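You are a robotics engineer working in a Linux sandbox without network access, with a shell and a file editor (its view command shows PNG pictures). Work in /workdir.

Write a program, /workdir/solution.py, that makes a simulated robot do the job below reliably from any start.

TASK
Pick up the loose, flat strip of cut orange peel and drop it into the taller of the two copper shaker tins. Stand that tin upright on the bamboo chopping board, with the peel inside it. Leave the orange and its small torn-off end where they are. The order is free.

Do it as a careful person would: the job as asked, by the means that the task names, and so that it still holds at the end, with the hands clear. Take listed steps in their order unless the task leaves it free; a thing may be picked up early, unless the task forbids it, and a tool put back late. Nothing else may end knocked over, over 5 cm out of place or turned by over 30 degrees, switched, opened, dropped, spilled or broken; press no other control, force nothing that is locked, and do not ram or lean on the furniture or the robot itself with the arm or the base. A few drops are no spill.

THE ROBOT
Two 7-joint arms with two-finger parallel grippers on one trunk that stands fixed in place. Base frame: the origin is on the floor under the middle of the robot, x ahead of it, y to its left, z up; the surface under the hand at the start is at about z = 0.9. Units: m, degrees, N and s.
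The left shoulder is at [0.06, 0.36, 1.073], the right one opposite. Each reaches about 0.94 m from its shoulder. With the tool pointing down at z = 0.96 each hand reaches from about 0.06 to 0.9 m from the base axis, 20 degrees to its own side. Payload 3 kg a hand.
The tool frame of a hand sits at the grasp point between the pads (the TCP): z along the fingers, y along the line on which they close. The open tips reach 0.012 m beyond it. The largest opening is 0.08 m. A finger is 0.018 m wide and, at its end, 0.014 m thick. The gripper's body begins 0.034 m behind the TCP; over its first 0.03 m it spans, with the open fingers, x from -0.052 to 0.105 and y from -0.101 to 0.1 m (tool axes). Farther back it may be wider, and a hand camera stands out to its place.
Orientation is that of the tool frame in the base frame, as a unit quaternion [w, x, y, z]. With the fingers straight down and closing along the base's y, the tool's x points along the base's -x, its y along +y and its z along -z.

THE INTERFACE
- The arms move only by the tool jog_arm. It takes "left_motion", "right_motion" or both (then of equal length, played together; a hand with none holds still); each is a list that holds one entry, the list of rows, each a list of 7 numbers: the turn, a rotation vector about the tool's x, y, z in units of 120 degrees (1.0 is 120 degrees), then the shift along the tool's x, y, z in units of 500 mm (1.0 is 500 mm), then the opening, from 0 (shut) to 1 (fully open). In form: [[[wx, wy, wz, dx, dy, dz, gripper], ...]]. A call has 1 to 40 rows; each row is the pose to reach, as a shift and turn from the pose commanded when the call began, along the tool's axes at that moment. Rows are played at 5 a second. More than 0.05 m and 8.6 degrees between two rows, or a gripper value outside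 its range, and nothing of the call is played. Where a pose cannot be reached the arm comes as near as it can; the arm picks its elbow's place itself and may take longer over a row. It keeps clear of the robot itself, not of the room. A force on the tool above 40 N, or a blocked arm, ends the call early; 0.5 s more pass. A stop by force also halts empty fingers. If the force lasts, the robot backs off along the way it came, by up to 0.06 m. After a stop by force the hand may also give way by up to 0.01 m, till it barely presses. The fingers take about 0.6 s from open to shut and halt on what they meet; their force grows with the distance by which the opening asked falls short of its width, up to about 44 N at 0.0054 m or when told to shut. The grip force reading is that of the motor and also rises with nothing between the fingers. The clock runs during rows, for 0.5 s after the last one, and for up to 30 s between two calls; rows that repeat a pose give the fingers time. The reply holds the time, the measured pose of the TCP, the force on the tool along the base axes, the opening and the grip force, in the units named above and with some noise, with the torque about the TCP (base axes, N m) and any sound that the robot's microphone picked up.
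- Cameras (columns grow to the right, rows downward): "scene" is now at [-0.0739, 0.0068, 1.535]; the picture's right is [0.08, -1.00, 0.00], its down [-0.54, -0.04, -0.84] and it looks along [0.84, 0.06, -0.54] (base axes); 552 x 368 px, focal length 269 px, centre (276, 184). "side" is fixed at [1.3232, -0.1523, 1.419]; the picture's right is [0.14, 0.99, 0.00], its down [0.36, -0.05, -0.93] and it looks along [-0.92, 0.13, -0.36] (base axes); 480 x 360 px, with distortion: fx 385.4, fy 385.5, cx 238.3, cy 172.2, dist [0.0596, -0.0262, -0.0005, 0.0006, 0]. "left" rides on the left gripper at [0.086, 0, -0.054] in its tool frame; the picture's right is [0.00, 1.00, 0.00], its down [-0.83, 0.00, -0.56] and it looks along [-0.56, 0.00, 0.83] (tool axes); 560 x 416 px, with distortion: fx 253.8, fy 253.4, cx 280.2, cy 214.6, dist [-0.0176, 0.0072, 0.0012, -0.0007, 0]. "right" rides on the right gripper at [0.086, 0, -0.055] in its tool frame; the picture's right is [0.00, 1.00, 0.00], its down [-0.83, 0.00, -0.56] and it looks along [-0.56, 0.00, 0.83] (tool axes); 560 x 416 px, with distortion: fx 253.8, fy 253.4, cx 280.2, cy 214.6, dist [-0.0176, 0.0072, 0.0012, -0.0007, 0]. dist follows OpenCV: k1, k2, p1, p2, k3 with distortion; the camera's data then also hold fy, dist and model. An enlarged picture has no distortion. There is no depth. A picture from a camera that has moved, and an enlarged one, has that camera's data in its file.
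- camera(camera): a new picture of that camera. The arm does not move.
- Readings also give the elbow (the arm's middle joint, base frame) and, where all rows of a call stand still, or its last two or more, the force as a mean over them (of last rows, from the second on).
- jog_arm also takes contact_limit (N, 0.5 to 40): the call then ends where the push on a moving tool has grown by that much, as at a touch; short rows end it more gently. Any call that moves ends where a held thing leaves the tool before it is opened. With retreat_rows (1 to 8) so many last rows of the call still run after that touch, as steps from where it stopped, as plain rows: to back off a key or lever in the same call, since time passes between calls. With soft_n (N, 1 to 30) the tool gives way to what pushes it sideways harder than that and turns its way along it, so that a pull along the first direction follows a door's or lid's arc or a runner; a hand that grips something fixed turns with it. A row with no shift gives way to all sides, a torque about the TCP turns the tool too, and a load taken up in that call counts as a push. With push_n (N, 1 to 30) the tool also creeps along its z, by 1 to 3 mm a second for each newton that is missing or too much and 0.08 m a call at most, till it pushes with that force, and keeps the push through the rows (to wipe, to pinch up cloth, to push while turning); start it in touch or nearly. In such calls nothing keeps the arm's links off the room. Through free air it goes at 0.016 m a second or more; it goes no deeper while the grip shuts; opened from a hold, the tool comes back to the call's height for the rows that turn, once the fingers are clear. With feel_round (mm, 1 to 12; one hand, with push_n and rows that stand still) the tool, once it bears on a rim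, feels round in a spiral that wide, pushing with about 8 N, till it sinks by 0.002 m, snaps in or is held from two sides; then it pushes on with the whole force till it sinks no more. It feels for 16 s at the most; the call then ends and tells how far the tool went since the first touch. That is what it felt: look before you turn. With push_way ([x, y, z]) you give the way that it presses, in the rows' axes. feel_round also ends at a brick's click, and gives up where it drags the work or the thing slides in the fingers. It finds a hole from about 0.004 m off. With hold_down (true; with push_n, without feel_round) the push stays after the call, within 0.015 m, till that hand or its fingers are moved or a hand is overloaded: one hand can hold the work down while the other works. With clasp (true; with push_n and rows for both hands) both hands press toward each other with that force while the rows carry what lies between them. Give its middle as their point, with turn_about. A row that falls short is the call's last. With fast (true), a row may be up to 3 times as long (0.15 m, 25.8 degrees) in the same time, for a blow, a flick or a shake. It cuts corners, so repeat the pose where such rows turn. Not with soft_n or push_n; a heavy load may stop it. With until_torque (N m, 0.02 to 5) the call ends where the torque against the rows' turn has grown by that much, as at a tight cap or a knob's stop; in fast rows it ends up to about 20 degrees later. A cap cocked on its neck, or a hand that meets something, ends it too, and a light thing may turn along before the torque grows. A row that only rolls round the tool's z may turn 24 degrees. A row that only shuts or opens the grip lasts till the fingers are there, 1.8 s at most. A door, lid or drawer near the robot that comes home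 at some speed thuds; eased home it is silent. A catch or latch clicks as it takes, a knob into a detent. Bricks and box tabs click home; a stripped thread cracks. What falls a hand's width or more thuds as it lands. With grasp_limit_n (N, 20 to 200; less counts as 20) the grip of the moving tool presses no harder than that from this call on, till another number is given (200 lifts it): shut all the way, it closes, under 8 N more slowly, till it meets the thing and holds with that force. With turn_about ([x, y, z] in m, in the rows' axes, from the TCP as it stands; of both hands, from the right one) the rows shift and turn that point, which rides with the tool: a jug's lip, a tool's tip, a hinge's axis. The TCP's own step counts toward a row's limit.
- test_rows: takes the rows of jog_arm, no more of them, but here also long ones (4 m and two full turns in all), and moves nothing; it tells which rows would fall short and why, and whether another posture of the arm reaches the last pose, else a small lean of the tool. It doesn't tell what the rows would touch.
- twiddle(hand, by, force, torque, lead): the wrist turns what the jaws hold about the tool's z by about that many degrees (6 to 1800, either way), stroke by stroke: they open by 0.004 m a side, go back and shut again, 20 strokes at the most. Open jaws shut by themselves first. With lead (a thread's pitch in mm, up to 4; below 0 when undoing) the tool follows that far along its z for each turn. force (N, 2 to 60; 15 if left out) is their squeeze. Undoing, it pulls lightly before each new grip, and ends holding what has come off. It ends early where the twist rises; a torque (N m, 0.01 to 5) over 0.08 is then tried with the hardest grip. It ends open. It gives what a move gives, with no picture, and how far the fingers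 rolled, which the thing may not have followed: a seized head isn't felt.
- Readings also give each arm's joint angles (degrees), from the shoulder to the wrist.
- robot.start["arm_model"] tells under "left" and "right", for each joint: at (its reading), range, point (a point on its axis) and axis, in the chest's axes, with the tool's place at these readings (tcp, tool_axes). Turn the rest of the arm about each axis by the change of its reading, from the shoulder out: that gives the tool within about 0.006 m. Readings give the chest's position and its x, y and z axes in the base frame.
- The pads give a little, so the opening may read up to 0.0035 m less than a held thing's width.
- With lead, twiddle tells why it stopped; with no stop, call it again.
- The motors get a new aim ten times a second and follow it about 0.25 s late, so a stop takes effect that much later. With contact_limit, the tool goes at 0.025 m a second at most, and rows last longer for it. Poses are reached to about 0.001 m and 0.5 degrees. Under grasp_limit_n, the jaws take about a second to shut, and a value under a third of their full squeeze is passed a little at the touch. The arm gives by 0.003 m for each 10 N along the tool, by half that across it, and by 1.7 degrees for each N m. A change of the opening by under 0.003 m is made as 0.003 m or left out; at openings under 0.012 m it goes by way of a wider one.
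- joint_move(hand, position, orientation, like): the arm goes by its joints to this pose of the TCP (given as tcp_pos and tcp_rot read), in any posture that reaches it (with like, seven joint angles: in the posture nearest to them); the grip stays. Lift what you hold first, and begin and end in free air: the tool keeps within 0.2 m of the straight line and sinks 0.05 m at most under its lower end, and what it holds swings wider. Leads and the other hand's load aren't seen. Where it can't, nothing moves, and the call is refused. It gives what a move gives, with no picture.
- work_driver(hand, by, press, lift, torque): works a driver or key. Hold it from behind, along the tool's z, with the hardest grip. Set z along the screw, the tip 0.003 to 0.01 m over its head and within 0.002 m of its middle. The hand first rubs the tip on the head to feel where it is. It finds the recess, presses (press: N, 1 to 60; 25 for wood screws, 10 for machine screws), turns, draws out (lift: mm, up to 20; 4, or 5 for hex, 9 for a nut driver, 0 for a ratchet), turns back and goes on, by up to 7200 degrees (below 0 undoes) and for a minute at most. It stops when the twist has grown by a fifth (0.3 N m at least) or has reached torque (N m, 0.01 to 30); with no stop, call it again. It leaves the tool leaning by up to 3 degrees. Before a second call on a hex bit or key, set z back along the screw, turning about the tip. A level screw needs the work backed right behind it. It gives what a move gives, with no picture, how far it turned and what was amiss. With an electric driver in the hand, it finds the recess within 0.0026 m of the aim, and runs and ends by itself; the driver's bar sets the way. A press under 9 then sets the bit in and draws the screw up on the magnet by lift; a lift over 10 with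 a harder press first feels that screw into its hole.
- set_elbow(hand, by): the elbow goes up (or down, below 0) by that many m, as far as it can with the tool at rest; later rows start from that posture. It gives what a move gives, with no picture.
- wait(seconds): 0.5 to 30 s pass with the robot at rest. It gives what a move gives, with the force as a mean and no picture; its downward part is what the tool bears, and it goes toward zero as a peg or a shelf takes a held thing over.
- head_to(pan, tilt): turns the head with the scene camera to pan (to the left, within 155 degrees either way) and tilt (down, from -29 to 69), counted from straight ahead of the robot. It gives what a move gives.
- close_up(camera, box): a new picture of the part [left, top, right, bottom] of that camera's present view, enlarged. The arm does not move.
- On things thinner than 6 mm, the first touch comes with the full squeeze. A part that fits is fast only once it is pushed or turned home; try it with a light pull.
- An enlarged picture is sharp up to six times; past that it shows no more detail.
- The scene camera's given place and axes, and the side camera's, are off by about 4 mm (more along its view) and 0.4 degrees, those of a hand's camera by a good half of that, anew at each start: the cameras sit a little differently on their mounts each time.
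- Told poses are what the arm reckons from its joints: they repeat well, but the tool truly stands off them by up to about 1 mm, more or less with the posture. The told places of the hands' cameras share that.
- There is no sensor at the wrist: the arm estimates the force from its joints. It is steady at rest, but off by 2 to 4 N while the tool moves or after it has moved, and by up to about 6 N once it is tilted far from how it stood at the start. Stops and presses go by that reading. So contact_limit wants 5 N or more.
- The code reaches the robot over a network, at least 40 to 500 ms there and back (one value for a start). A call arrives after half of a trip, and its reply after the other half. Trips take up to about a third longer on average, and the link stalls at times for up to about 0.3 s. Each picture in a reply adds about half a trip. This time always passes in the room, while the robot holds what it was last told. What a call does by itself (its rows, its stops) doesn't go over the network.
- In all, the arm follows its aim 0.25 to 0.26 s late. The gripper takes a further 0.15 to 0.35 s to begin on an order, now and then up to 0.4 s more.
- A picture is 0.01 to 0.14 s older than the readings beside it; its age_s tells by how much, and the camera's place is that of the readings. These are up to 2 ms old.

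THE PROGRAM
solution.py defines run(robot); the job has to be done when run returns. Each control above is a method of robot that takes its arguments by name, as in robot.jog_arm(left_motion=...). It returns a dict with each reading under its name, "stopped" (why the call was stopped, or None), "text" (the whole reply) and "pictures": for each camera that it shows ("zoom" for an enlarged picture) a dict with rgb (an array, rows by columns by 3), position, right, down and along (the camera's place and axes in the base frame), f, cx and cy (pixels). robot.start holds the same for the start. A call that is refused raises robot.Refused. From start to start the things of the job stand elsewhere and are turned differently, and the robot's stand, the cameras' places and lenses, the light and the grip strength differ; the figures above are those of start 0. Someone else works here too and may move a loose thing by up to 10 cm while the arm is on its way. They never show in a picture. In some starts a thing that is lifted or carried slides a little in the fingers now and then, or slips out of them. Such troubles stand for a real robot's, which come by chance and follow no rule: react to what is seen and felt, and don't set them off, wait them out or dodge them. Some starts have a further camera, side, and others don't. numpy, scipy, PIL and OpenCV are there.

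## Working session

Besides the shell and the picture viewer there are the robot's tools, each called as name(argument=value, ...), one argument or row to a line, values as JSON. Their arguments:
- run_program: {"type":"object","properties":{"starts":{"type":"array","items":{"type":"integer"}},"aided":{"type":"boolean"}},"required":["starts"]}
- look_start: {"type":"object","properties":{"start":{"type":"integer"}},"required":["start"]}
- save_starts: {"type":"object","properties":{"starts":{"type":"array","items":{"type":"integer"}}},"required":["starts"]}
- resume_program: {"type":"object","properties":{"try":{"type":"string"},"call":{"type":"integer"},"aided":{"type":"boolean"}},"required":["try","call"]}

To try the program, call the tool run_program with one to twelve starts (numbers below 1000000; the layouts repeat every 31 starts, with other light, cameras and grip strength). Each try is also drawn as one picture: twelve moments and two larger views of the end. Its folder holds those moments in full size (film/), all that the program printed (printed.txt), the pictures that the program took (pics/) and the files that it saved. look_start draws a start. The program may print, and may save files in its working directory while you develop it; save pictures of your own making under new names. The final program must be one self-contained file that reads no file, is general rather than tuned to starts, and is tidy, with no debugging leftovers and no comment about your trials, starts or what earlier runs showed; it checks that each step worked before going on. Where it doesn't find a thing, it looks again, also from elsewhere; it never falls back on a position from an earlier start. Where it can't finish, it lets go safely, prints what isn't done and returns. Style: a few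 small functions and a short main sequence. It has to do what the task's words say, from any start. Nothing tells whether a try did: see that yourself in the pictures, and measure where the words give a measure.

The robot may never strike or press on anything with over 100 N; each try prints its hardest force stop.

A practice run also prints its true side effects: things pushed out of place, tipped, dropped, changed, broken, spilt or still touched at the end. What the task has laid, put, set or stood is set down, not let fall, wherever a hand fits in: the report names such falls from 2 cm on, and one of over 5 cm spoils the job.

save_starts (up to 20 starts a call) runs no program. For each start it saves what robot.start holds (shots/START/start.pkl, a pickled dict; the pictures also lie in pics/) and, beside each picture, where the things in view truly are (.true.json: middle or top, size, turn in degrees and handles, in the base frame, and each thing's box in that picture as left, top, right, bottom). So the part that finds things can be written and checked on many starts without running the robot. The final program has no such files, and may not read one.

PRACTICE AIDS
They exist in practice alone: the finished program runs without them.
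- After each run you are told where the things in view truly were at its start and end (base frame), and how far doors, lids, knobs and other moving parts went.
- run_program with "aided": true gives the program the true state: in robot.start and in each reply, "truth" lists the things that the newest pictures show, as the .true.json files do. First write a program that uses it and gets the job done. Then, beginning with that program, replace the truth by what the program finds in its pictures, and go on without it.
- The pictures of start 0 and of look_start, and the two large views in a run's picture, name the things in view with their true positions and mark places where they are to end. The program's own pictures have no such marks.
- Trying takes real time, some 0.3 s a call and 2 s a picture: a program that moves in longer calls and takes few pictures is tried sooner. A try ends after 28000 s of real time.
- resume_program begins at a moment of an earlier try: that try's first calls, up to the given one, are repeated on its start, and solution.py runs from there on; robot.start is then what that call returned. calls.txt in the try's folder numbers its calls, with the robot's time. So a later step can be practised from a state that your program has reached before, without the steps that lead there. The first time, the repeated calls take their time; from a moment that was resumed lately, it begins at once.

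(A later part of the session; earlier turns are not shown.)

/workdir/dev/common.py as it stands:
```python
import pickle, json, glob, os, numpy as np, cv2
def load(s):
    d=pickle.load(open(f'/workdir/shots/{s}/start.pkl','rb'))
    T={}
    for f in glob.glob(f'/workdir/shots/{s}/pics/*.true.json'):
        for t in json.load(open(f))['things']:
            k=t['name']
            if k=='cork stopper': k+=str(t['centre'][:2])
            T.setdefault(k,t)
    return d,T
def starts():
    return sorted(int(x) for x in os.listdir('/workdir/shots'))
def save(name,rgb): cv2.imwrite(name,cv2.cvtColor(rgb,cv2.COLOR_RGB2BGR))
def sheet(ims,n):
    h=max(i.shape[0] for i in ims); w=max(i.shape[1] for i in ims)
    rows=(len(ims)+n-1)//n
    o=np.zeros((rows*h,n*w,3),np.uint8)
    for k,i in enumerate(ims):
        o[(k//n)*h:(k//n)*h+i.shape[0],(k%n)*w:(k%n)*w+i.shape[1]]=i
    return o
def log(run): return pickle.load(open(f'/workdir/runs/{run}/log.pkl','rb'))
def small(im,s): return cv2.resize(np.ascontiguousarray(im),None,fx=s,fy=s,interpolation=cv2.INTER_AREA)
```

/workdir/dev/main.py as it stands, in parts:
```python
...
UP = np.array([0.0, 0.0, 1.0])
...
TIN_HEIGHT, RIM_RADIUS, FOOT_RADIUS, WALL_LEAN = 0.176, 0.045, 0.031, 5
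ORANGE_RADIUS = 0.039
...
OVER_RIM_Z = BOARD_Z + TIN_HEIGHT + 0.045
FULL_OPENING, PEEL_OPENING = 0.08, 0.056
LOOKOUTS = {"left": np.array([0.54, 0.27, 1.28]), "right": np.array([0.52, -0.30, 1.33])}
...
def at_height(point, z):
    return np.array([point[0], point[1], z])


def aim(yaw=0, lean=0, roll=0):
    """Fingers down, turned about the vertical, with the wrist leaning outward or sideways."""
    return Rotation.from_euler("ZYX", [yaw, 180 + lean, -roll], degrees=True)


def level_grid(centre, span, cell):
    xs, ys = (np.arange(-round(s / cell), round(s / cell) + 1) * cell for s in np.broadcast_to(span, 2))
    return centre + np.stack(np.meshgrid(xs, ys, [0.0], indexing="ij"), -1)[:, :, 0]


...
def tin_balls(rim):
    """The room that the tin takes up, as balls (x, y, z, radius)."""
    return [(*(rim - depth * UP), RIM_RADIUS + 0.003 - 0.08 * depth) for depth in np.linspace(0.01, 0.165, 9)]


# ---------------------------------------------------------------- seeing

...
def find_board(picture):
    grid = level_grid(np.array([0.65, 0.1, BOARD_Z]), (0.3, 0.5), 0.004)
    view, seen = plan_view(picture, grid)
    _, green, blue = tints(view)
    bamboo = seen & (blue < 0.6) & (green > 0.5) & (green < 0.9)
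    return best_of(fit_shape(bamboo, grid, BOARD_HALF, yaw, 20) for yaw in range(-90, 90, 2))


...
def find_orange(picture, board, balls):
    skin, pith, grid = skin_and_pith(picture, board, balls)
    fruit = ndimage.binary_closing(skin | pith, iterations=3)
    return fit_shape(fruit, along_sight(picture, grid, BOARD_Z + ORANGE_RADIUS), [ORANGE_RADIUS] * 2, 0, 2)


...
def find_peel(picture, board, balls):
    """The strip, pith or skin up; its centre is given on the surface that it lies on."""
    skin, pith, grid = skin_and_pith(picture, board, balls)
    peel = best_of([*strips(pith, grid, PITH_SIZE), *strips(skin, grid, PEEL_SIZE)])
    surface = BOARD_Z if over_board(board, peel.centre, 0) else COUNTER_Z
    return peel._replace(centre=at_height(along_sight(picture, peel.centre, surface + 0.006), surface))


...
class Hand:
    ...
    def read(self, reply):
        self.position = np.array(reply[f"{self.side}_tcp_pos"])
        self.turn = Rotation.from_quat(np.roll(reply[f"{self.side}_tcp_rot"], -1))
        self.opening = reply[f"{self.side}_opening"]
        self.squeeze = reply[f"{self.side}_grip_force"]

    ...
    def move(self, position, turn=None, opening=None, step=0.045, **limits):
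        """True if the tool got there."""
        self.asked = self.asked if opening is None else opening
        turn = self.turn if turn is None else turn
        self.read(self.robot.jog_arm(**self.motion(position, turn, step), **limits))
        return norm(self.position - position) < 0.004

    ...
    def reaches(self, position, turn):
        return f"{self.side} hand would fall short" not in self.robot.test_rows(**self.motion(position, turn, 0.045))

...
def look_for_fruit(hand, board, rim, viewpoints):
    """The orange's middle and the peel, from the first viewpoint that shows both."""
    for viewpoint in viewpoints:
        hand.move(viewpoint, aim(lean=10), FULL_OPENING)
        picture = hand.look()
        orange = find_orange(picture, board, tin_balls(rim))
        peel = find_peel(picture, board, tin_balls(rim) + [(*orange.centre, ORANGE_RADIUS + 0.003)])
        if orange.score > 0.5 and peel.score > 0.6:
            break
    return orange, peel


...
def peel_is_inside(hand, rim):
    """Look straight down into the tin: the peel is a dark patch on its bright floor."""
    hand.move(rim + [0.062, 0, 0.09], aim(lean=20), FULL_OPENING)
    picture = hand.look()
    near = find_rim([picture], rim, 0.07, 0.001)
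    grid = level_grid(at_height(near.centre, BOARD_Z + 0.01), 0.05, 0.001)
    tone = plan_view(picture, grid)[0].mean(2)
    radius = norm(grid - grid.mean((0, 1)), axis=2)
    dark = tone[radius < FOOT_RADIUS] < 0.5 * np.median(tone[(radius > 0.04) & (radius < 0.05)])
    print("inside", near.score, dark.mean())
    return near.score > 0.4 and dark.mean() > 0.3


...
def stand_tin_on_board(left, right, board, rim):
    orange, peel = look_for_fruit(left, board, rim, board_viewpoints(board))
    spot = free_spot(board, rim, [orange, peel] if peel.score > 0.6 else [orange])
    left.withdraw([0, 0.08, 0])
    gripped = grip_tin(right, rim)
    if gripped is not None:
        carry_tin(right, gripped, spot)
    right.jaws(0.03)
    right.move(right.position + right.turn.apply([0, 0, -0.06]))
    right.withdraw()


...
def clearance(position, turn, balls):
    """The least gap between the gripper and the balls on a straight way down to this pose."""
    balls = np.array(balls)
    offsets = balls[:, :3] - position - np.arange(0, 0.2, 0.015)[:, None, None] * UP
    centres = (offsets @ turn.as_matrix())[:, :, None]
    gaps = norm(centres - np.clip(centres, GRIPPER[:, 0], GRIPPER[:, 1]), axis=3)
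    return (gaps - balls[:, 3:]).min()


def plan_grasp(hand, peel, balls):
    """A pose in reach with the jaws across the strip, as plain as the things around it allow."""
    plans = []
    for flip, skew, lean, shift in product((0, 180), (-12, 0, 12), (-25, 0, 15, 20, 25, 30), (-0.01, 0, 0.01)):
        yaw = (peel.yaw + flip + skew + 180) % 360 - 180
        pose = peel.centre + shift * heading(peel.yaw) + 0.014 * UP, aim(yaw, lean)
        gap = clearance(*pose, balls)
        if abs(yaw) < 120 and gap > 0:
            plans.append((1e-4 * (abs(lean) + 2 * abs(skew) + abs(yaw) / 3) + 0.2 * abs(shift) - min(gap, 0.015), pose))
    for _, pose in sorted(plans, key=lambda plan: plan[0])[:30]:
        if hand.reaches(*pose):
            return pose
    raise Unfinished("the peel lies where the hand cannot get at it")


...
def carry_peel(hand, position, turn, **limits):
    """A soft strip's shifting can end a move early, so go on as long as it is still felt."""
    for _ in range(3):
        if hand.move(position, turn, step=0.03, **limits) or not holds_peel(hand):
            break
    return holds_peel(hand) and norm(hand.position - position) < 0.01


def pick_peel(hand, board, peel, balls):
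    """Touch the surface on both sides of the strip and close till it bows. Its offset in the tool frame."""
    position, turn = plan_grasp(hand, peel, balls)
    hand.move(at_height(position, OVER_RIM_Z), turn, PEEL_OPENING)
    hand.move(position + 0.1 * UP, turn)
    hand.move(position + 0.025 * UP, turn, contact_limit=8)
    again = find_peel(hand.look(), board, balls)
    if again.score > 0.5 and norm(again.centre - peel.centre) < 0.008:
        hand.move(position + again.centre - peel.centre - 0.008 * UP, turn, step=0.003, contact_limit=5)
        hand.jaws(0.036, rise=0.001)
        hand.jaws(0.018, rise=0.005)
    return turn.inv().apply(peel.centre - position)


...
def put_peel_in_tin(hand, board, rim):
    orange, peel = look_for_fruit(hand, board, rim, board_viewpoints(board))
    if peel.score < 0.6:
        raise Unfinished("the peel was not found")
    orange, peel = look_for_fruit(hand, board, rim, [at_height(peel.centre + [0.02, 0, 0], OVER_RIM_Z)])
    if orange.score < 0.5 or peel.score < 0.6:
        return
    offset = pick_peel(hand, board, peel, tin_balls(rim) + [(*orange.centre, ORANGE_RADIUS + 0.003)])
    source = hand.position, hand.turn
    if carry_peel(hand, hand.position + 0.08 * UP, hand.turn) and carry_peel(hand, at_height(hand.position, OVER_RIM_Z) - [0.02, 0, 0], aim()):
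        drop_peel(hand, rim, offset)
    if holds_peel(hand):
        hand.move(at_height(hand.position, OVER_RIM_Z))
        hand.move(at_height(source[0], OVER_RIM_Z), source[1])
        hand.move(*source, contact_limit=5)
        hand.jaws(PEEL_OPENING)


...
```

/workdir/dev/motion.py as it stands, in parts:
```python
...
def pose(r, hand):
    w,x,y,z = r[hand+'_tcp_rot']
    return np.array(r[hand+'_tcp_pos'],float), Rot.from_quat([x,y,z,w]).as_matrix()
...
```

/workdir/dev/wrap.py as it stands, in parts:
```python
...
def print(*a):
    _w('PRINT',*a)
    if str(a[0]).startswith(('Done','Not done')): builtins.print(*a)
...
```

View /workdir/dev/s.png

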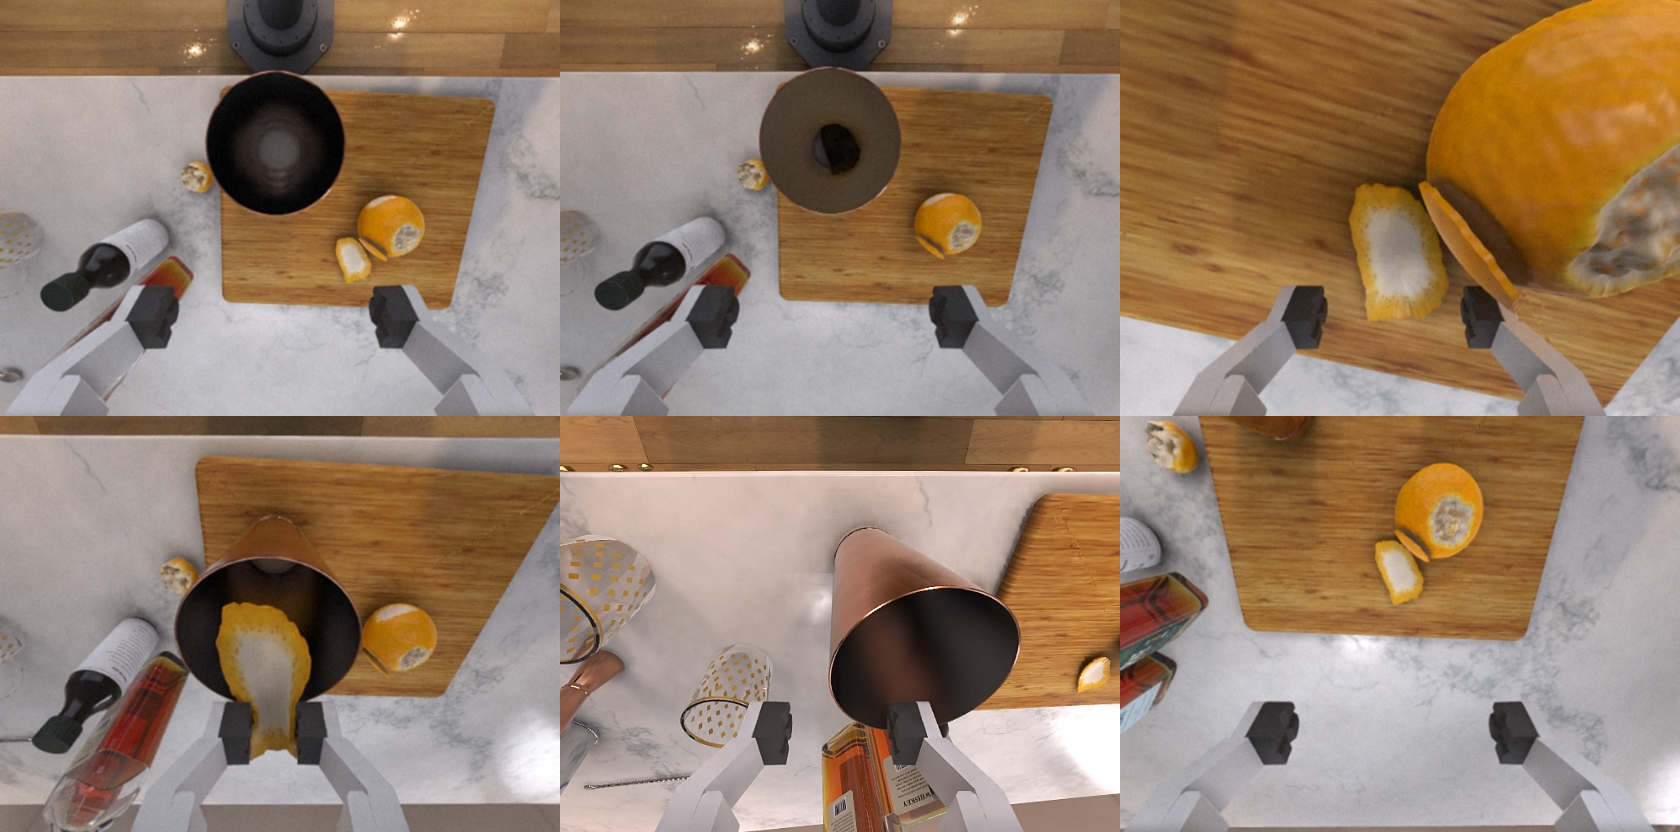

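```bash
cd /workdir/dev; python3 - <<'E'
s=open('main.py').read()
def rep(a,b):
    global s
    assert s.count(a)==1,(a,s.count(a)); s=s.replace(a,b)
rep('''def level_grid(''','''def back(turn, distance):
    """A shift away from the fingertips, along the fingers."""
    return turn.apply([0, 0, -distance])


def level_grid(''')
rep('''    right.move(right.position + right.turn.apply([0, 0, -0.06]))''','''    right.move(right.position + back(right.turn, 0.06))''')
rep('''    """The least gap between the gripper and the balls on a straight way down to this pose."""
    balls = np.array(balls)
    offsets = balls[:, :3] - position - np.arange(0, 0.2, 0.015)[:, None, None] * UP
    centres = (offsets @ turn.as_matrix())[:, :, None]
''','''    """The least gap between gripper and balls on the way to this pose: down, then along the fingers."""
    way = [position + back(turn, min(s, RUN_IN)) + max(s - RUN_IN, 0) * UP for s in np.arange(0, 0.2, 0.015)]
    balls = np.array(balls)
    centres = ((balls[:, :3] - np.array(way)[:, None]) @ turn.as_matrix())[:, :, None]
''')
rep('''FULL_OPENING, PEEL_OPENING = 0.08, 0.056''','''FULL_OPENING, PEEL_OPENING, RUN_IN = 0.08, 0.056, 0.06''')
rep('''    for _, pose in sorted(plans, key=lambda plan: plan[0])[:30]:
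        if hand.reaches(*pose):
            return pose
''','''    for _, (position, turn) in sorted(plans, key=lambda plan: plan[0])[:40]:
        if hand.reaches(position + back(turn, RUN_IN), turn) and hand.reaches(position, turn):
            return position, turn
''')
rep('''        if abs(yaw) < 120 and gap > 0:''','''        if abs(yaw) < 120 and gap > -0.003:''')
rep('''    hand.move(at_height(position, OVER_RIM_Z), turn, PEEL_OPENING)
    hand.move(position + 0.1 * UP, turn)
    hand.move(position + 0.025 * UP, turn, contact_limit=8)
''','''    hand.move(at_height(position + back(turn, RUN_IN), OVER_RIM_Z), turn, PEEL_OPENING)
    hand.move(position + back(turn, RUN_IN), turn, step=0.03)
    hand.move(position + back(turn, 0.025), turn, contact_limit=8)
''')
rep('''hand.move(position + again.centre - peel.centre - 0.008 * UP, turn''','''hand.move(position + again.centre - peel.centre + back(turn, -0.008), turn''')
rep('''    offset = pick_peel(hand, board, peel, tin_balls(rim) + [(*orange.centre, ORANGE_RADIUS + 0.003)])
    source = hand.position, hand.turn
    if carry_peel(hand, hand.position + 0.08 * UP, hand.turn) and carry_peel(hand, at_height(hand.position, OVER_RIM_Z) - [0.02, 0, 0], aim()):
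''','''    offset = pick_peel(hand, board, peel, tin_balls(rim) + orange_balls(orange))
    source = hand.position, hand.turn
    if carry_peel(hand, hand.position + back(hand.turn, RUN_IN), hand.turn) and carry_peel(hand, at_height(source[0], OVER_RIM_Z), aim()):
''')
rep('''tin_balls(rim) + [(*orange.centre, ORANGE_RADIUS + 0.003)])
        if orange.score''','''tin_balls(rim) + orange_balls(orange))
        if orange.score''')
rep('''# ---------------------------------------------------------------- seeing''','''def orange_balls(orange):
    """The room that the orange takes up, with the flap of skin that stands off its upper half."""
    return [(*orange.centre, ORANGE_RADIUS + 0.002), (*(orange.centre + 0.018 * UP), ORANGE_RADIUS + 0.005)]


# ---------------------------------------------------------------- seeing''')
rep('''    dark = tone[radius < FOOT_RADIUS] < 0.5 * np.median(tone[(radius > 0.04) & (radius < 0.05)])
''','''    dark = tone[radius < 0.027] < 0.5 * np.percentile(tone[radius < 0.05], 90)
''')
open('main.py','w').write(s)
E
cat > t7.py <<'E'
from common import *
import main as M
from main import *
for s in [1,2,4,5,6,7,8,9]:
    L=log(f'007_start{s}')
    get=lambda tag,cam='left':[e for e in L if e['tag']==tag and e['cam']==cam][0]
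    b=find_board(get('survey')['pic']); out=[]
    for tag in ['board','peel_high','peel_hover','peel_in']:
        e=get(tag); T=e['truth']
        balls=tin_balls(np.array(T['large copper shaker tin']['centre'])+[0,0,.088])
        if tag in('board','peel_high'): o=find_orange(e['pic'],b,balls)
        p=find_peel(e['pic'],b,balls+orange_balls(o))
        out.append(f"{np.round((p.centre-T['orange peel']['centre'])*1000)[:2]} {p.yaw%180:.0f} {p.score:.2f}")
    class H: reaches=lambda *a:True
    pos,turn=plan_grasp(H(),p,balls+orange_balls(o))
    print(s,*out,np.round(pos-p.centre,3),np.round((turn*aim().inv()).as_euler('ZYX',degrees=True)),round(clearance(pos,turn,balls+orange_balls(o)),4))
E
python3 t7.py;  cat main.py wrap.py > ../solution.py
```

```text
1 [-1. -3.] 24 0.93 [-2. -3.] 27 0.95 [-1. -3.] 27 0.94 [-1. -2.] 27 0.91 [0.009 0.004 0.014] [15. 30.  0.] 0.0084
2 [ 6. -5.] 40 0.68 [-2. -3.] 26 0.95 [-1. -3.] 26 0.95 [-1. -3.] 26 0.98 [0.009 0.004 0.014] [14. 30. -0.] 0.008
4 [-4. -2.] 27 0.95 [-4. -2.] 25 0.93 [-3. -2.] 27 0.95 [-2. -2.] 27 0.93 [0.009 0.004 0.014] [15. 30.  0.] 0.0098
5 [ 0. -3.] 34 0.85 [-2. -2.] 26 0.93 [-1. -2.] 27 0.94 [ 0. -1.] 27 0.93 [0.009 0.005 0.014] [15. 30. -0.] 0.0091
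6 [5. 1.] 42 0.63 [-2.  1.] 26 0.94 [-2.  1.] 28 0.97 [-1.  1.] 28 0.96 [0.009 0.005 0.014] [16. 30.  0.] 0.0078
7 [-1. -3.] 24 0.93 [-1. -3.] 26 0.95 [ 1. -2.] 27 0.96 [ 0. -3.] 27 0.97 [0.009 0.005 0.014] [15. 30.  0.] 0.007
8 [ 0. -1.] 32 0.84 [-1.  1.] 25 0.93 [1. 2.] 28 0.91 [1. 2.] 26 0.92 [0.009 0.004 0.014] [14. 30.  0.] 0.0104
9 [3. 1.] 34 0.78 [1. 2.] 26 0.95 [-1.  2.] 28 0.91 [-2.  2.] 27 0.89 [0.009 0.005 0.014] [15. 30.  0.] 0.0046
```

run_program(
  starts=[3,10,11,12,13,14,15,16,17,18,19,20],
  aided=true,
)

```text
start 3: the program ran to its end; ended at 84 s after 61 calls; force stops 0; side effects: none; picture: runs/014_start3/film.png
truly, at the start (base frame, m): orange peel middle [0.701, 0.151, 0.923]; large copper shaker tin middle [0.542, -0.257, 0.988], turned 82.0 degrees; chopping board top [0.628, 0.142, 0.918], turned 88.0 degrees; cork stopper middle [0.75, -0.139, 1.158], turned 129.0 degrees; bitters cap middle [0.67, -0.146, 1.062], turned 112.0 degrees; half-lifted orange peel middle [0.668, 0.163, 0.968], turned 90.0 degrees; part-peeled orange middle [0.641, 0.187, 0.955], turned 90.0 degrees; cork stopper middle [0.854, -0.209, 1.158], turned 142.0 degrees; bitters bottle middle [0.67, -0.146, 0.984], turned 112.0 degrees; gilt rocks glass middle [0.535, -0.45, 0.946], turned 110.0 degrees; bamboo chopping board middle [0.628, 0.142, 0.909], turned 88.0 degrees; gilt glass mug middle [0.686, -0.344, 0.946], turned 18.0 degrees; rye whiskey bottle middle [0.75, -0.139, 1.029], turned 129.0 degrees; tall copper jigger middle [0.65, -0.515, 0.961], turned 90.0 degrees; small copper shaker tin middle [0.525, -0.565, 0.964], turned 90.0 degrees
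truly, at the end (base frame, m): orange peel middle [0.56, 0.035, 0.963]; large copper shaker tin middle [0.558, 0.04, 1.007], turned 83.0 degrees; chopping board top [0.628, 0.142, 0.918], turned 88.0 degrees; cork stopper middle [0.75, -0.139, 1.158], turned 129.0 degrees; bitters cap middle [0.67, -0.146, 1.062], turned 112.0 degrees; part-peeled orange middle [0.641, 0.187, 0.955], turned 90.0 degrees; half-lifted orange peel middle [0.668, 0.163, 0.968], turned 90.0 degrees; cork stopper middle [0.854, -0.209, 1.158], turned 142.0 degrees; bamboo chopping board middle [0.628, 0.142, 0.909], turned 88.0 degrees; bitters bottle middle [0.67, -0.146, 0.984], turned 112.0 degrees; gilt rocks glass middle [0.535, -0.45, 0.946], turned 110.0 degrees; gilt glass mug middle [0.686, -0.344, 0.946], turned 18.0 degrees; syrup pump middle [0.588, 0.65, 1.08], slid to -0.0 (shut 0.0, open 0.013); rye whiskey bottle middle [0.75, -0.139, 1.029], turned 129.0 degrees; tall copper jigger middle [0.65, -0.515, 0.961], turned 90.0 degrees
truly, parts that move: syrup pump slides from 0 (shut) to 13 (open) mm: -0 at the start, -0 to -0 on the way, -0 at the end
Done: the tall tin stands on the board with the peel inside it.

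start 10: the program ran to its end; ended at 84 s after 59 calls; force stops 0; side effects: none; picture: runs/014_start10/film.png
truly, at the start (base frame, m): orange peel middle [0.701, 0.201, 0.923]; large copper shaker tin middle [0.524, -0.142, 0.988], turned 116.0 degrees; chopping board top [0.628, 0.192, 0.918], turned 88.0 degrees; cork stopper middle [0.75, -0.089, 1.158], turned 129.0 degrees; bitters cap middle [0.67, -0.096, 1.062], turned 112.0 degrees; half-lifted orange peel middle [0.668, 0.213, 0.968], turned 90.0 degrees; part-peeled orange middle [0.641, 0.237, 0.955], turned 90.0 degrees; bamboo chopping board middle [0.628, 0.192, 0.909], turned 88.0 degrees; cork stopper middle [0.854, -0.159, 1.158], turned 142.0 degrees
truly, at the end (base frame, m): orange peel middle [0.567, 0.085, 0.936]; large copper shaker tin middle [0.562, 0.085, 1.007], turned 117.0 degrees; chopping board top [0.628, 0.192, 0.918], turned 88.0 degrees; part-peeled orange middle [0.641, 0.237, 0.955], turned 90.0 degrees; half-lifted orange peel middle [0.668, 0.213, 0.968], turned 90.0 degrees; cork stopper middle [0.75, -0.089, 1.158], turned 129.0 degrees; bitters cap middle [0.67, -0.096, 1.062], turned 112.0 degrees; bamboo chopping board middle [0.628, 0.192, 0.909], turned 88.0 degrees; cork stopper middle [0.854, -0.159, 1.158], turned 142.0 degrees; gilt rocks glass middle [0.535, -0.4, 0.946], turned 110.0 degrees; tall copper jigger middle [0.65, -0.465, 0.961], turned 90.0 degrees; small copper shaker tin middle [0.525, -0.515, 0.964], turned 90.0 degrees; gilt glass mug middle [0.686, -0.294, 0.946], turned 18.0 degrees; bitters bottle middle [0.67, -0.096, 0.984], turned 112.0 degrees
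truly, parts that move: syrup pump slides from 0 (shut) to 13 (open) mm: -0 at the start, -0 to -0 on the way, -0 at the end
Done: the tall tin stands on the board with the peel inside it.

start 11: the program ran to its end; ended at 84 s after 59 calls; force stops 0; side effects: none; picture: runs/014_start11/film.png
truly, at the start (base frame, m): orange peel middle [0.651, 0.101, 0.923]; large copper shaker tin middle [0.505, -0.219, 0.988], turned -130.0 degrees; chopping board top [0.578, 0.092, 0.918], turned 88.0 degrees; cork stopper middle [0.7, -0.189, 1.158], turned 129.0 degrees; bitters cap middle [0.62, -0.196, 1.062], turned 112.0 degrees; cork stopper middle [0.804, -0.259, 1.158], turned 142.0 degrees; bitters bottle middle [0.62, -0.196, 0.984], turned 112.0 degrees; rye whiskey bottle middle [0.7, -0.189, 1.029], turned 129.0 degrees
truly, at the end (base frame, m): orange peel middle [0.51, -0.001, 0.936]; large copper shaker tin middle [0.507, -0.006, 1.007], turned -129.0 degrees; chopping board top [0.578, 0.092, 0.918], turned 88.0 degrees; cork stopper middle [0.7, -0.189, 1.158], turned 129.0 degrees; bitters cap middle [0.62, -0.196, 1.062], turned 112.0 degrees; cork stopper middle [0.804, -0.259, 1.158], turned 142.0 degrees; part-peeled orange middle [0.591, 0.137, 0.955], turned 90.0 degrees; half-lifted orange peel middle [0.618, 0.113, 0.968], turned 90.0 degrees; syrup pump middle [0.538, 0.6, 1.08], slid to -0.0 (shut 0.0, open 0.013); bitters bottle middle [0.62, -0.196, 0.984], turned 112.0 degrees; rye whiskey bottle middle [0.7, -0.189, 1.029], turned 129.0 degrees; bamboo chopping board middle [0.578, 0.092, 0.909], turned 88.0 degrees; gilt glass mug middle [0.636, -0.394, 0.946], turned 18.0 degrees; wheat whiskey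 bottle middle [0.804, -0.259, 1.029], turned 142.0 degrees; gilt rocks glass middle [0.485, -0.5, 0.946], turned 110.0 degrees
truly, parts that move: syrup pump slides from 0 (shut) to 13 (open) mm: -0 at the start, -0 to -0 on the way, -0 at the end
Done: the tall tin stands on the board with the peel inside it.

start 12: the program ran to its end; ended at 89 s after 58 calls; force stops 0; side effects: none; picture: runs/014_start12/film.png
truly, at the start (base frame, m): orange peel middle [0.651, 0.152, 0.923]; large copper shaker tin middle [0.503, -0.157, 0.988], turned -86.0 degrees; chopping board top [0.578, 0.143, 0.918], turned 88.0 degrees; cork stopper middle [0.7, -0.139, 1.158], turned 129.0 degrees; bitters cap middle [0.62, -0.145, 1.062], turned 112.0 degrees; cork stopper middle [0.804, -0.208, 1.158], turned 142.0 degrees; bitters bottle middle [0.62, -0.145, 0.984], turned 112.0 degrees; rye whiskey bottle middle [0.7, -0.139, 1.029], turned 129.0 degrees
truly, at the end (base frame, m): orange peel middle [0.513, 0.043, 0.936]; large copper shaker tin middle [0.509, 0.04, 1.007], turned -88.0 degrees; chopping board top [0.578, 0.143, 0.918], turned 88.0 degrees; cork stopper middle [0.7, -0.139, 1.158], turned 129.0 degrees; bitters cap middle [0.62, -0.145, 1.062], turned 112.0 degrees; part-peeled orange middle [0.591, 0.188, 0.955], turned 90.0 degrees; half-lifted orange peel middle [0.618, 0.163, 0.968], turned 90.0 degrees; cork stopper middle [0.804, -0.208, 1.158], turned 142.0 degrees; bamboo chopping board middle [0.578, 0.143, 0.909], turned 88.0 degrees; bitters bottle middle [0.62, -0.145, 0.984], turned 112.0 degrees; gilt glass mug middle [0.637, -0.344, 0.946], turned 18.0 degrees; rye whiskey bottle middle [0.7, -0.139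, 1.029], turned 129.0 degrees; gilt rocks glass middle [0.485, -0.45, 0.946], turned 110.0 degrees; syrup pump middle [0.538, 0.65, 1.08], slid to -0.0 (shut 0.0, open 0.013); tall copper jigger middle [0.6, -0.515, 0.961], turned 90.0 degrees
truly, parts that move: syrup pump slides from 0 (shut) to 13 (open) mm: -0 at the start, -0 to -0 on the way, -0 at the end
Done: the tall tin stands on the board with the peel inside it.

start 13: the program ran to its end; ended at 91 s after 60 calls; force stops 0; side effects: none; picture: runs/014_start13/film.png
truly, at the start (base frame, m): orange peel middle [0.701, 0.151, 0.923]; large copper shaker tin middle [0.53, -0.238, 0.988], turned 0.0 degrees; chopping board top [0.628, 0.142, 0.918], turned 88.0 degrees; bitters cap middle [0.67, -0.146, 1.062], turned 112.0 degrees; half-lifted orange peel middle [0.668, 0.163, 0.968], turned 90.0 degrees; cork stopper middle [0.75, -0.139, 1.158], turned 129.0 degrees; part-peeled orange middle [0.641, 0.187, 0.955], turned 90.0 degrees; bamboo chopping board middle [0.628, 0.142, 0.909], turned 88.0 degrees; bitters bottle middle [0.67, -0.146, 0.984], turned 112.0 degrees
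truly, at the end (base frame, m): orange peel middle [0.552, 0.041, 0.943]; large copper shaker tin middle [0.55, 0.041, 1.007], turned -6.0 degrees; chopping board top [0.628, 0.142, 0.918], turned 88.0 degrees; cork stopper middle [0.75, -0.139, 1.158], turned 129.0 degrees; bitters cap middle [0.67, -0.146, 1.062], turned 112.0 degrees; part-peeled orange middle [0.641, 0.187, 0.955], turned 90.0 degrees; half-lifted orange peel middle [0.668, 0.163, 0.968], turned 90.0 degrees; cork stopper middle [0.854, -0.209, 1.158], turned 142.0 degrees; bamboo chopping board middle [0.628, 0.142, 0.909], turned 88.0 degrees; bitters bottle middle [0.67, -0.146, 0.984], turned 112.0 degrees; gilt rocks glass middle [0.535, -0.45, 0.946], turned 110.0 degrees; gilt glass mug middle [0.686, -0.344, 0.946], turned 18.0 degrees; syrup pump middle [0.588, 0.65, 1.08], slid to -0.0 (shut 0.0, open 0.013); rye whiskey bottle middle [0.75, -0.139, 1.029], turned 129.0 degrees; tall copper jigger middle [0.65, -0.515, 0.961], turned 90.0 degrees
truly, parts that move: syrup pump slides from 0 (shut) to 13 (open) mm: -0 at the start, -0 to -0 on the way, -0 at the end
Done: the tall tin stands on the board with the peel inside it.

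start 14: the program ran to its end; ended at 94 s after 66 calls; force stops 0; side effects: none; picture: runs/014_start14/film.png
truly, at the start (base frame, m): orange peel middle [0.651, 0.152, 0.923]; large copper shaker tin middle [0.477, -0.183, 0.988], turned -114.0 degrees; chopping board top [0.578, 0.143, 0.918], turned 88.0 degrees; cork stopper middle [0.7, -0.139, 1.158], turned 129.0 degrees; bitters cap middle [0.62, -0.145, 1.062], turned 112.0 degrees; cork stopper middle [0.804, -0.208, 1.158], turned 142.0 degrees; rye whiskey bottle middle [0.7, -0.139, 1.029], turned 129.0 degrees; bitters bottle middle [0.62, -0.145, 0.984], turned 112.0 degrees; wheat whiskey bottle middle [0.804, -0.208, 1.029], turned 142.0 degrees; gilt glass mug middle [0.637, -0.344, 0.946], turned 18.0 degrees; torn orange end middle [0.532, -0.067, 0.917], turned 90.0 degrees; half-lifted orange peel middle [0.618, 0.163, 0.968], turned 90.0 degrees; part-peeled orange middle [0.591, 0.188, 0.955], turned 90.0 degrees
truly, at the end (base frame, m): orange peel middle [0.53, 0.031, 0.953]; large copper shaker tin middle [0.509, 0.032, 1.007], turned -114.0 degrees; chopping board top [0.578, 0.143, 0.918], turned 88.0 degrees; cork stopper middle [0.7, -0.139, 1.158], turned 129.0 degrees; bitters cap middle [0.62, -0.145, 1.062], turned 112.0 degrees; part-peeled orange middle [0.591, 0.188, 0.955], turned 90.0 degrees; half-lifted orange peel middle [0.618, 0.163, 0.968], turned 90.0 degrees; cork stopper middle [0.804, -0.208, 1.158], turned 142.0 degrees; bamboo chopping board middle [0.578, 0.143, 0.909], turned 88.0 degrees; bitters bottle middle [0.62, -0.145, 0.984], turned 112.0 degrees; rye whiskey bottle middle [0.7, -0.139, 1.029], turned 129.0 degrees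; gilt glass mug middle [0.637, -0.344, 0.946], turned 18.0 degrees; gilt rocks glass middle [0.485, -0.45, 0.946], turned 110.0 degrees; syrup pump middle [0.538, 0.65, 1.08], slid to -0.0 (shut 0.0, open 0.013); tall copper jigger middle [0.6, -0.515, 0.961], turned 90.0 degrees
truly, parts that move: syrup pump slides from 0 (shut) to 13 (open) mm: -0 at the start, -0 to -0 on the way, -0 at the end
Not done: the peel is not in the tin (the peel was not found).

start 15: the program ran to its end; ended at 95 s after 58 calls; force stops 0; side effects: none; picture: runs/014_start15/film.png
truly, at the start (base frame, m): orange peel middle [0.651, 0.101, 0.923]; large copper shaker tin middle [0.454, -0.298, 0.988], turned 57.0 degrees; chopping board top [0.578, 0.092, 0.918], turned 88.0 degrees; cork stopper middle [0.7, -0.189, 1.158], turned 129.0 degrees; cork stopper middle [0.804, -0.259, 1.158], turned 142.0 degrees; bitters cap middle [0.62, -0.196, 1.062], turned 112.0 degrees; gilt glass mug middle [0.636, -0.394, 0.946], turned 18.0 degrees; rye whiskey bottle middle [0.7, -0.189, 1.029], turned 129.0 degrees; bitters bottle middle [0.62, -0.196, 0.984], turned 112.0 degrees; half-lifted orange peel middle [0.618, 0.113, 0.968], turned 90.0 degrees; part-peeled orange middle [0.591, 0.137, 0.955], turned 90.0 degrees; tall copper jigger middle [0.6, -0.565, 0.961], turned 90.0 degrees; wheat whiskey bottle middle [0.804, -0.259, 1.029], turned 142.0 degrees; gilt rocks glass middle [0.485, -0.5, 0.946], turned 110.0 degrees; bamboo chopping board middle [0.578, 0.092, 0.909], turned 88.0 degrees; small copper shaker tin middle [0.475, -0.615, 0.964], turned 90.0 degrees
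truly, at the end (base frame, m): orange peel middle [0.498, -0.001, 0.936]; large copper shaker tin middle [0.495, -0.007, 1.007], turned 58.0 degrees; chopping board top [0.578, 0.092, 0.918], turned 88.0 degrees; cork stopper middle [0.7, -0.189, 1.158], turned 129.0 degrees; bitters cap middle [0.62, -0.196, 1.062], turned 112.0 degrees; cork stopper middle [0.804, -0.259, 1.158], turned 142.0 degrees; part-peeled orange middle [0.591, 0.137, 0.955], turned 90.0 degrees; half-lifted orange peel middle [0.618, 0.113, 0.968], turned 90.0 degrees; bitters bottle middle [0.62, -0.196, 0.984], turned 112.0 degrees; rye whiskey bottle middle [0.7, -0.189, 1.029], turned 129.0 degrees; bamboo chopping board middle [0.578, 0.092, 0.909], turned 88.0 degrees; gilt glass mug middle [0.636, -0.394, 0.946], turned 18.0 degrees; wheat whiskey bottle middle [0.804, -0.259, 1.029], turned 142.0 degrees; gilt rocks glass middle [0.485, -0.5, 0.946], turned 110.0 degrees
truly, parts that move: syrup pump slides from 0 (shut) to 13 (open) mm: -0 at the start, -0 to -0 on the way, -0 at the end
Done: the tall tin stands on the board with the peel inside it.

start 16: the program ran to its end; ended at 115 s after 86 calls; force stops 0; side effects: none; picture: runs/014_start16/film.png
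truly, at the start (base frame, m): orange peel middle [0.701, 0.151, 0.923]; large copper shaker tin middle [0.526, -0.169, 0.988], turned -28.0 degrees; chopping board top [0.628, 0.142, 0.918], turned 88.0 degrees; cork stopper middle [0.75, -0.139, 1.158], turned 129.0 degrees; half-lifted orange peel middle [0.668, 0.163, 0.968], turned 90.0 degrees; bitters cap middle [0.67, -0.146, 1.062], turned 112.0 degrees; part-peeled orange middle [0.641, 0.187, 0.955], turned 90.0 degrees; bamboo chopping board middle [0.628, 0.142, 0.909], turned 88.0 degrees; cork stopper middle [0.854, -0.209, 1.158], turned 142.0 degrees; bitters bottle middle [0.67, -0.146, 0.984], turned 112.0 degrees; gilt rocks glass middle [0.535, -0.45, 0.946], turned 110.0 degrees; gilt glass mug middle [0.686, -0.344, 0.946], turned 18.0 degrees; rye whiskey bottle middle [0.75, -0.139, 1.029], turned 129.0 degrees; torn orange end middle [0.582, -0.067, 0.917], turned 90.0 degrees
truly, at the end (base frame, m): orange peel middle [0.538, 0.09, 0.936]; large copper shaker tin middle [0.537, 0.084, 1.007], turned -25.0 degrees; chopping board top [0.628, 0.142, 0.918], turned 88.0 degrees; cork stopper middle [0.75, -0.139, 1.158], turned 129.0 degrees; bitters cap middle [0.67, -0.146, 1.062], turned 112.0 degrees; part-peeled orange middle [0.641, 0.187, 0.955], turned 90.0 degrees; half-lifted orange peel middle [0.668, 0.163, 0.968], turned 90.0 degrees; cork stopper middle [0.854, -0.209, 1.158], turned 142.0 degrees; bamboo chopping board middle [0.628, 0.142, 0.909], turned 88.0 degrees; bitters bottle middle [0.67, -0.146, 0.984], turned 112.0 degrees; gilt rocks glass middle [0.535, -0.45, 0.946], turned 110.0 degrees; gilt glass mug middle [0.686, -0.344, 0.946], turned 18.0 degrees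; syrup pump middle [0.588, 0.65, 1.08], slid to -0.0 (shut 0.0, open 0.013); rye whiskey bottle middle [0.75, -0.139, 1.029], turned 129.0 degrees; tall copper jigger middle [0.65, -0.515, 0.961], turned 90.0 degrees
truly, parts that move: syrup pump slides from 0 (shut) to 13 (open) mm: -0 at the start, -0 to -0 on the way, -0 at the end
Done: the tall tin stands on the board with the peel inside it.

start 17: the program ran to its end; ended at 88 s after 59 calls; force stops 0; side effects: none; picture: runs/014_start17/film.png
truly, at the start (base frame, m): orange peel middle [0.701, 0.151, 0.923]; large copper shaker tin middle [0.542, -0.213, 0.988], turned 156.0 degrees; chopping board top [0.628, 0.142, 0.918], turned 88.0 degrees; cork stopper middle [0.75, -0.139, 1.158], turned 129.0 degrees; bitters cap middle [0.67, -0.146, 1.062], turned 112.0 degrees
truly, at the end (base frame, m): orange peel middle [0.544, 0.058, 0.951]; large copper shaker tin middle [0.546, 0.046, 1.007], turned 154.0 degrees; chopping board top [0.628, 0.142, 0.918], turned 88.0 degrees; cork stopper middle [0.75, -0.139, 1.158], turned 129.0 degrees; bitters cap middle [0.67, -0.146, 1.062], turned 112.0 degrees; part-peeled orange middle [0.641, 0.187, 0.955], turned 90.0 degrees; half-lifted orange peel middle [0.668, 0.163, 0.968], turned 90.0 degrees; cork stopper middle [0.854, -0.209, 1.158], turned 142.0 degrees; bamboo chopping board middle [0.628, 0.142, 0.909], turned 88.0 degrees; bitters bottle middle [0.67, -0.146, 0.984], turned 112.0 degrees; gilt rocks glass middle [0.535, -0.45, 0.946], turned 110.0 degrees; gilt glass mug middle [0.686, -0.344, 0.946], turned 18.0 degrees; syrup pump middle [0.588, 0.65, 1.08], slid to -0.0 (shut 0.0, open 0.013);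 rye whiskey bottle middle [0.75, -0.139, 1.029], turned 129.0 degrees; tall copper jigger middle [0.65, -0.515, 0.961], turned 90.0 degrees
truly, parts that move: syrup pump slides from 0 (shut) to 13 (open) mm: -0 at the start, -0 to -0 on the way, -0 at the end
Done: the tall tin stands on the board with the peel inside it.

start 18: the program ran to its end; ended at 87 s after 60 calls; force stops 0; side effects: none; picture: runs/014_start18/film.png
truly, at the start (base frame, m): orange peel middle [0.701, 0.201, 0.923]; large copper shaker tin middle [0.558, -0.132, 0.988], turned 77.0 degrees; chopping board top [0.628, 0.192, 0.918], turned 88.0 degrees; cork stopper middle [0.75, -0.089, 1.158], turned 129.0 degrees; bitters cap middle [0.67, -0.096, 1.062], turned 112.0 degrees; half-lifted orange peel middle [0.668, 0.213, 0.968], turned 90.0 degrees; part-peeled orange middle [0.641, 0.237, 0.955], turned 90.0 degrees; bamboo chopping board middle [0.628, 0.192, 0.909], turned 88.0 degrees
truly, at the end (base frame, m): orange peel middle [0.558, 0.096, 0.936]; large copper shaker tin middle [0.554, 0.093, 1.007], turned 72.0 degrees; chopping board top [0.628, 0.192, 0.918], turned 88.0 degrees; part-peeled orange middle [0.641, 0.237, 0.955], turned 90.0 degrees; half-lifted orange peel middle [0.668, 0.213, 0.968], turned 90.0 degrees; cork stopper middle [0.75, -0.089, 1.158], turned 129.0 degrees; bitters cap middle [0.67, -0.096, 1.062], turned 112.0 degrees; bamboo chopping board middle [0.628, 0.192, 0.909], turned 88.0 degrees; cork stopper middle [0.854, -0.159, 1.158], turned 142.0 degrees; gilt rocks glass middle [0.535, -0.4, 0.946], turned 110.0 degrees; tall copper jigger middle [0.65, -0.465, 0.961], turned 90.0 degrees; small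 copper shaker tin middle [0.525, -0.515, 0.964], turned 90.0 degrees; gilt glass mug middle [0.686, -0.294, 0.946], turned 18.0 degrees; bitters bottle middle [0.67, -0.096, 0.984], turned 112.0 degrees
Done: the tall tin stands on the board with the peel inside it.

start 19: the program ran to its end; ended at 112 s after 84 calls; force stops 0; side effects: none; picture: runs/014_start19/film.png
truly, at the start (base frame, m): orange peel middle [0.701, 0.152, 0.923]; large copper shaker tin middle [0.515, -0.192, 0.988], turned -84.0 degrees; chopping board top [0.628, 0.143, 0.918], turned 88.0 degrees; cork stopper middle [0.75, -0.139, 1.158], turned 129.0 degrees; bitters cap middle [0.67, -0.145, 1.062], turned 112.0 degrees; cork stopper middle [0.854, -0.208, 1.158], turned 142.0 degrees; half-lifted orange peel middle [0.668, 0.163, 0.968], turned 90.0 degrees; part-peeled orange middle [0.641, 0.188, 0.955], turned 90.0 degrees; bitters bottle middle [0.67, -0.145, 0.984], turned 112.0 degrees
truly, at the end (base frame, m): orange peel middle [0.55, 0.056, 0.937]; large copper shaker tin middle [0.547, 0.05, 1.007], turned -85.0 degrees; chopping board top [0.628, 0.143, 0.918], turned 88.0 degrees; cork stopper middle [0.75, -0.139, 1.158], turned 129.0 degrees; bitters cap middle [0.67, -0.145, 1.062], turned 112.0 degrees; part-peeled orange middle [0.641, 0.188, 0.955], turned 90.0 degrees; half-lifted orange peel middle [0.668, 0.163, 0.968], turned 90.0 degrees; cork stopper middle [0.854, -0.208, 1.158], turned 142.0 degrees; bamboo chopping board middle [0.628, 0.143, 0.909], turned 88.0 degrees; bitters bottle middle [0.67, -0.145, 0.984], turned 112.0 degrees; gilt rocks glass middle [0.535, -0.45, 0.946], turned 110.0 degrees; gilt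 glass mug middle [0.687, -0.344, 0.946], turned 18.0 degrees; rye whiskey bottle middle [0.75, -0.139, 1.029], turned 129.0 degrees; tall copper jigger middle [0.65, -0.515, 0.961], turned 90.0 degrees
truly, parts that move: syrup pump slides from 0 (shut) to 13 (open) mm: -0 at the start, -0 to -0 on the way, -0 at the end
Done: the tall tin stands on the board with the peel inside it.

start 20: the program ran to its end; ended at 97 s after 58 calls; force stops 0; side effects: none; picture: runs/014_start20/film.png
truly, at the start (base frame, m): orange peel middle [0.651, 0.102, 0.923]; large copper shaker tin middle [0.473, -0.22, 0.988], turned -122.0 degrees; chopping board top [0.578, 0.093, 0.918], turned 88.0 degrees; cork stopper middle [0.7, -0.189, 1.158], turned 129.0 degrees; bitters cap middle [0.62, -0.195, 1.062], turned 112.0 degrees; cork stopper middle [0.804, -0.258, 1.158], turned 142.0 degrees; bitters bottle middle [0.62, -0.195, 0.984], turned 112.0 degrees; rye whiskey bottle middle [0.7, -0.189, 1.029], turned 129.0 degrees; half-lifted orange peel middle [0.618, 0.113, 0.968], turned 90.0 degrees; part-peeled orange middle [0.591, 0.138, 0.955], turned 90.0 degrees; torn orange end middle [0.532, -0.117, 0.917], turned 90.0 degrees; gilt glass mug middle [0.637, -0.394, 0.946], turned 18.0 degrees; bamboo chopping board middle [0.578, 0.093, 0.909], turned 88.0 degrees
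truly, at the end (base frame, m): orange peel middle [0.493, -0.005, 0.936]; large copper shaker tin middle [0.496, -0.003, 1.007], turned -129.0 degrees; chopping board top [0.578, 0.093, 0.918], turned 88.0 degrees; cork stopper middle [0.7, -0.189, 1.158], turned 129.0 degrees; bitters cap middle [0.62, -0.195, 1.062], turned 112.0 degrees; cork stopper middle [0.804, -0.258, 1.158], turned 142.0 degrees; part-peeled orange middle [0.591, 0.138, 0.955], turned 90.0 degrees; half-lifted orange peel middle [0.618, 0.113, 0.968], turned 90.0 degrees; syrup pump middle [0.538, 0.6, 1.08], slid to -0.0 (shut 0.0, open 0.013); bitters bottle middle [0.62, -0.195, 0.984], turned 112.0 degrees; rye whiskey bottle middle [0.7, -0.189, 1.029], turned 129.0 degrees; bamboo chopping board middle [0.578, 0.093, 0.909], turned 88.0 degrees; gilt glass mug middle [0.637, -0.394, 0.946], turned 18.0 degrees; wheat whiskey bottle middle [0.804, -0.258, 1.029], turned 142.0 degrees; gilt rocks glass middle [0.485, -0.5, 0.946], turned 110.0 degrees
truly, parts that move: syrup pump slides from 0 (shut) to 13 (open) mm: -0 at the start, -0 to -0 on the way, -0 at the end
Done: the tall tin stands on the board with the peel inside it.
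```

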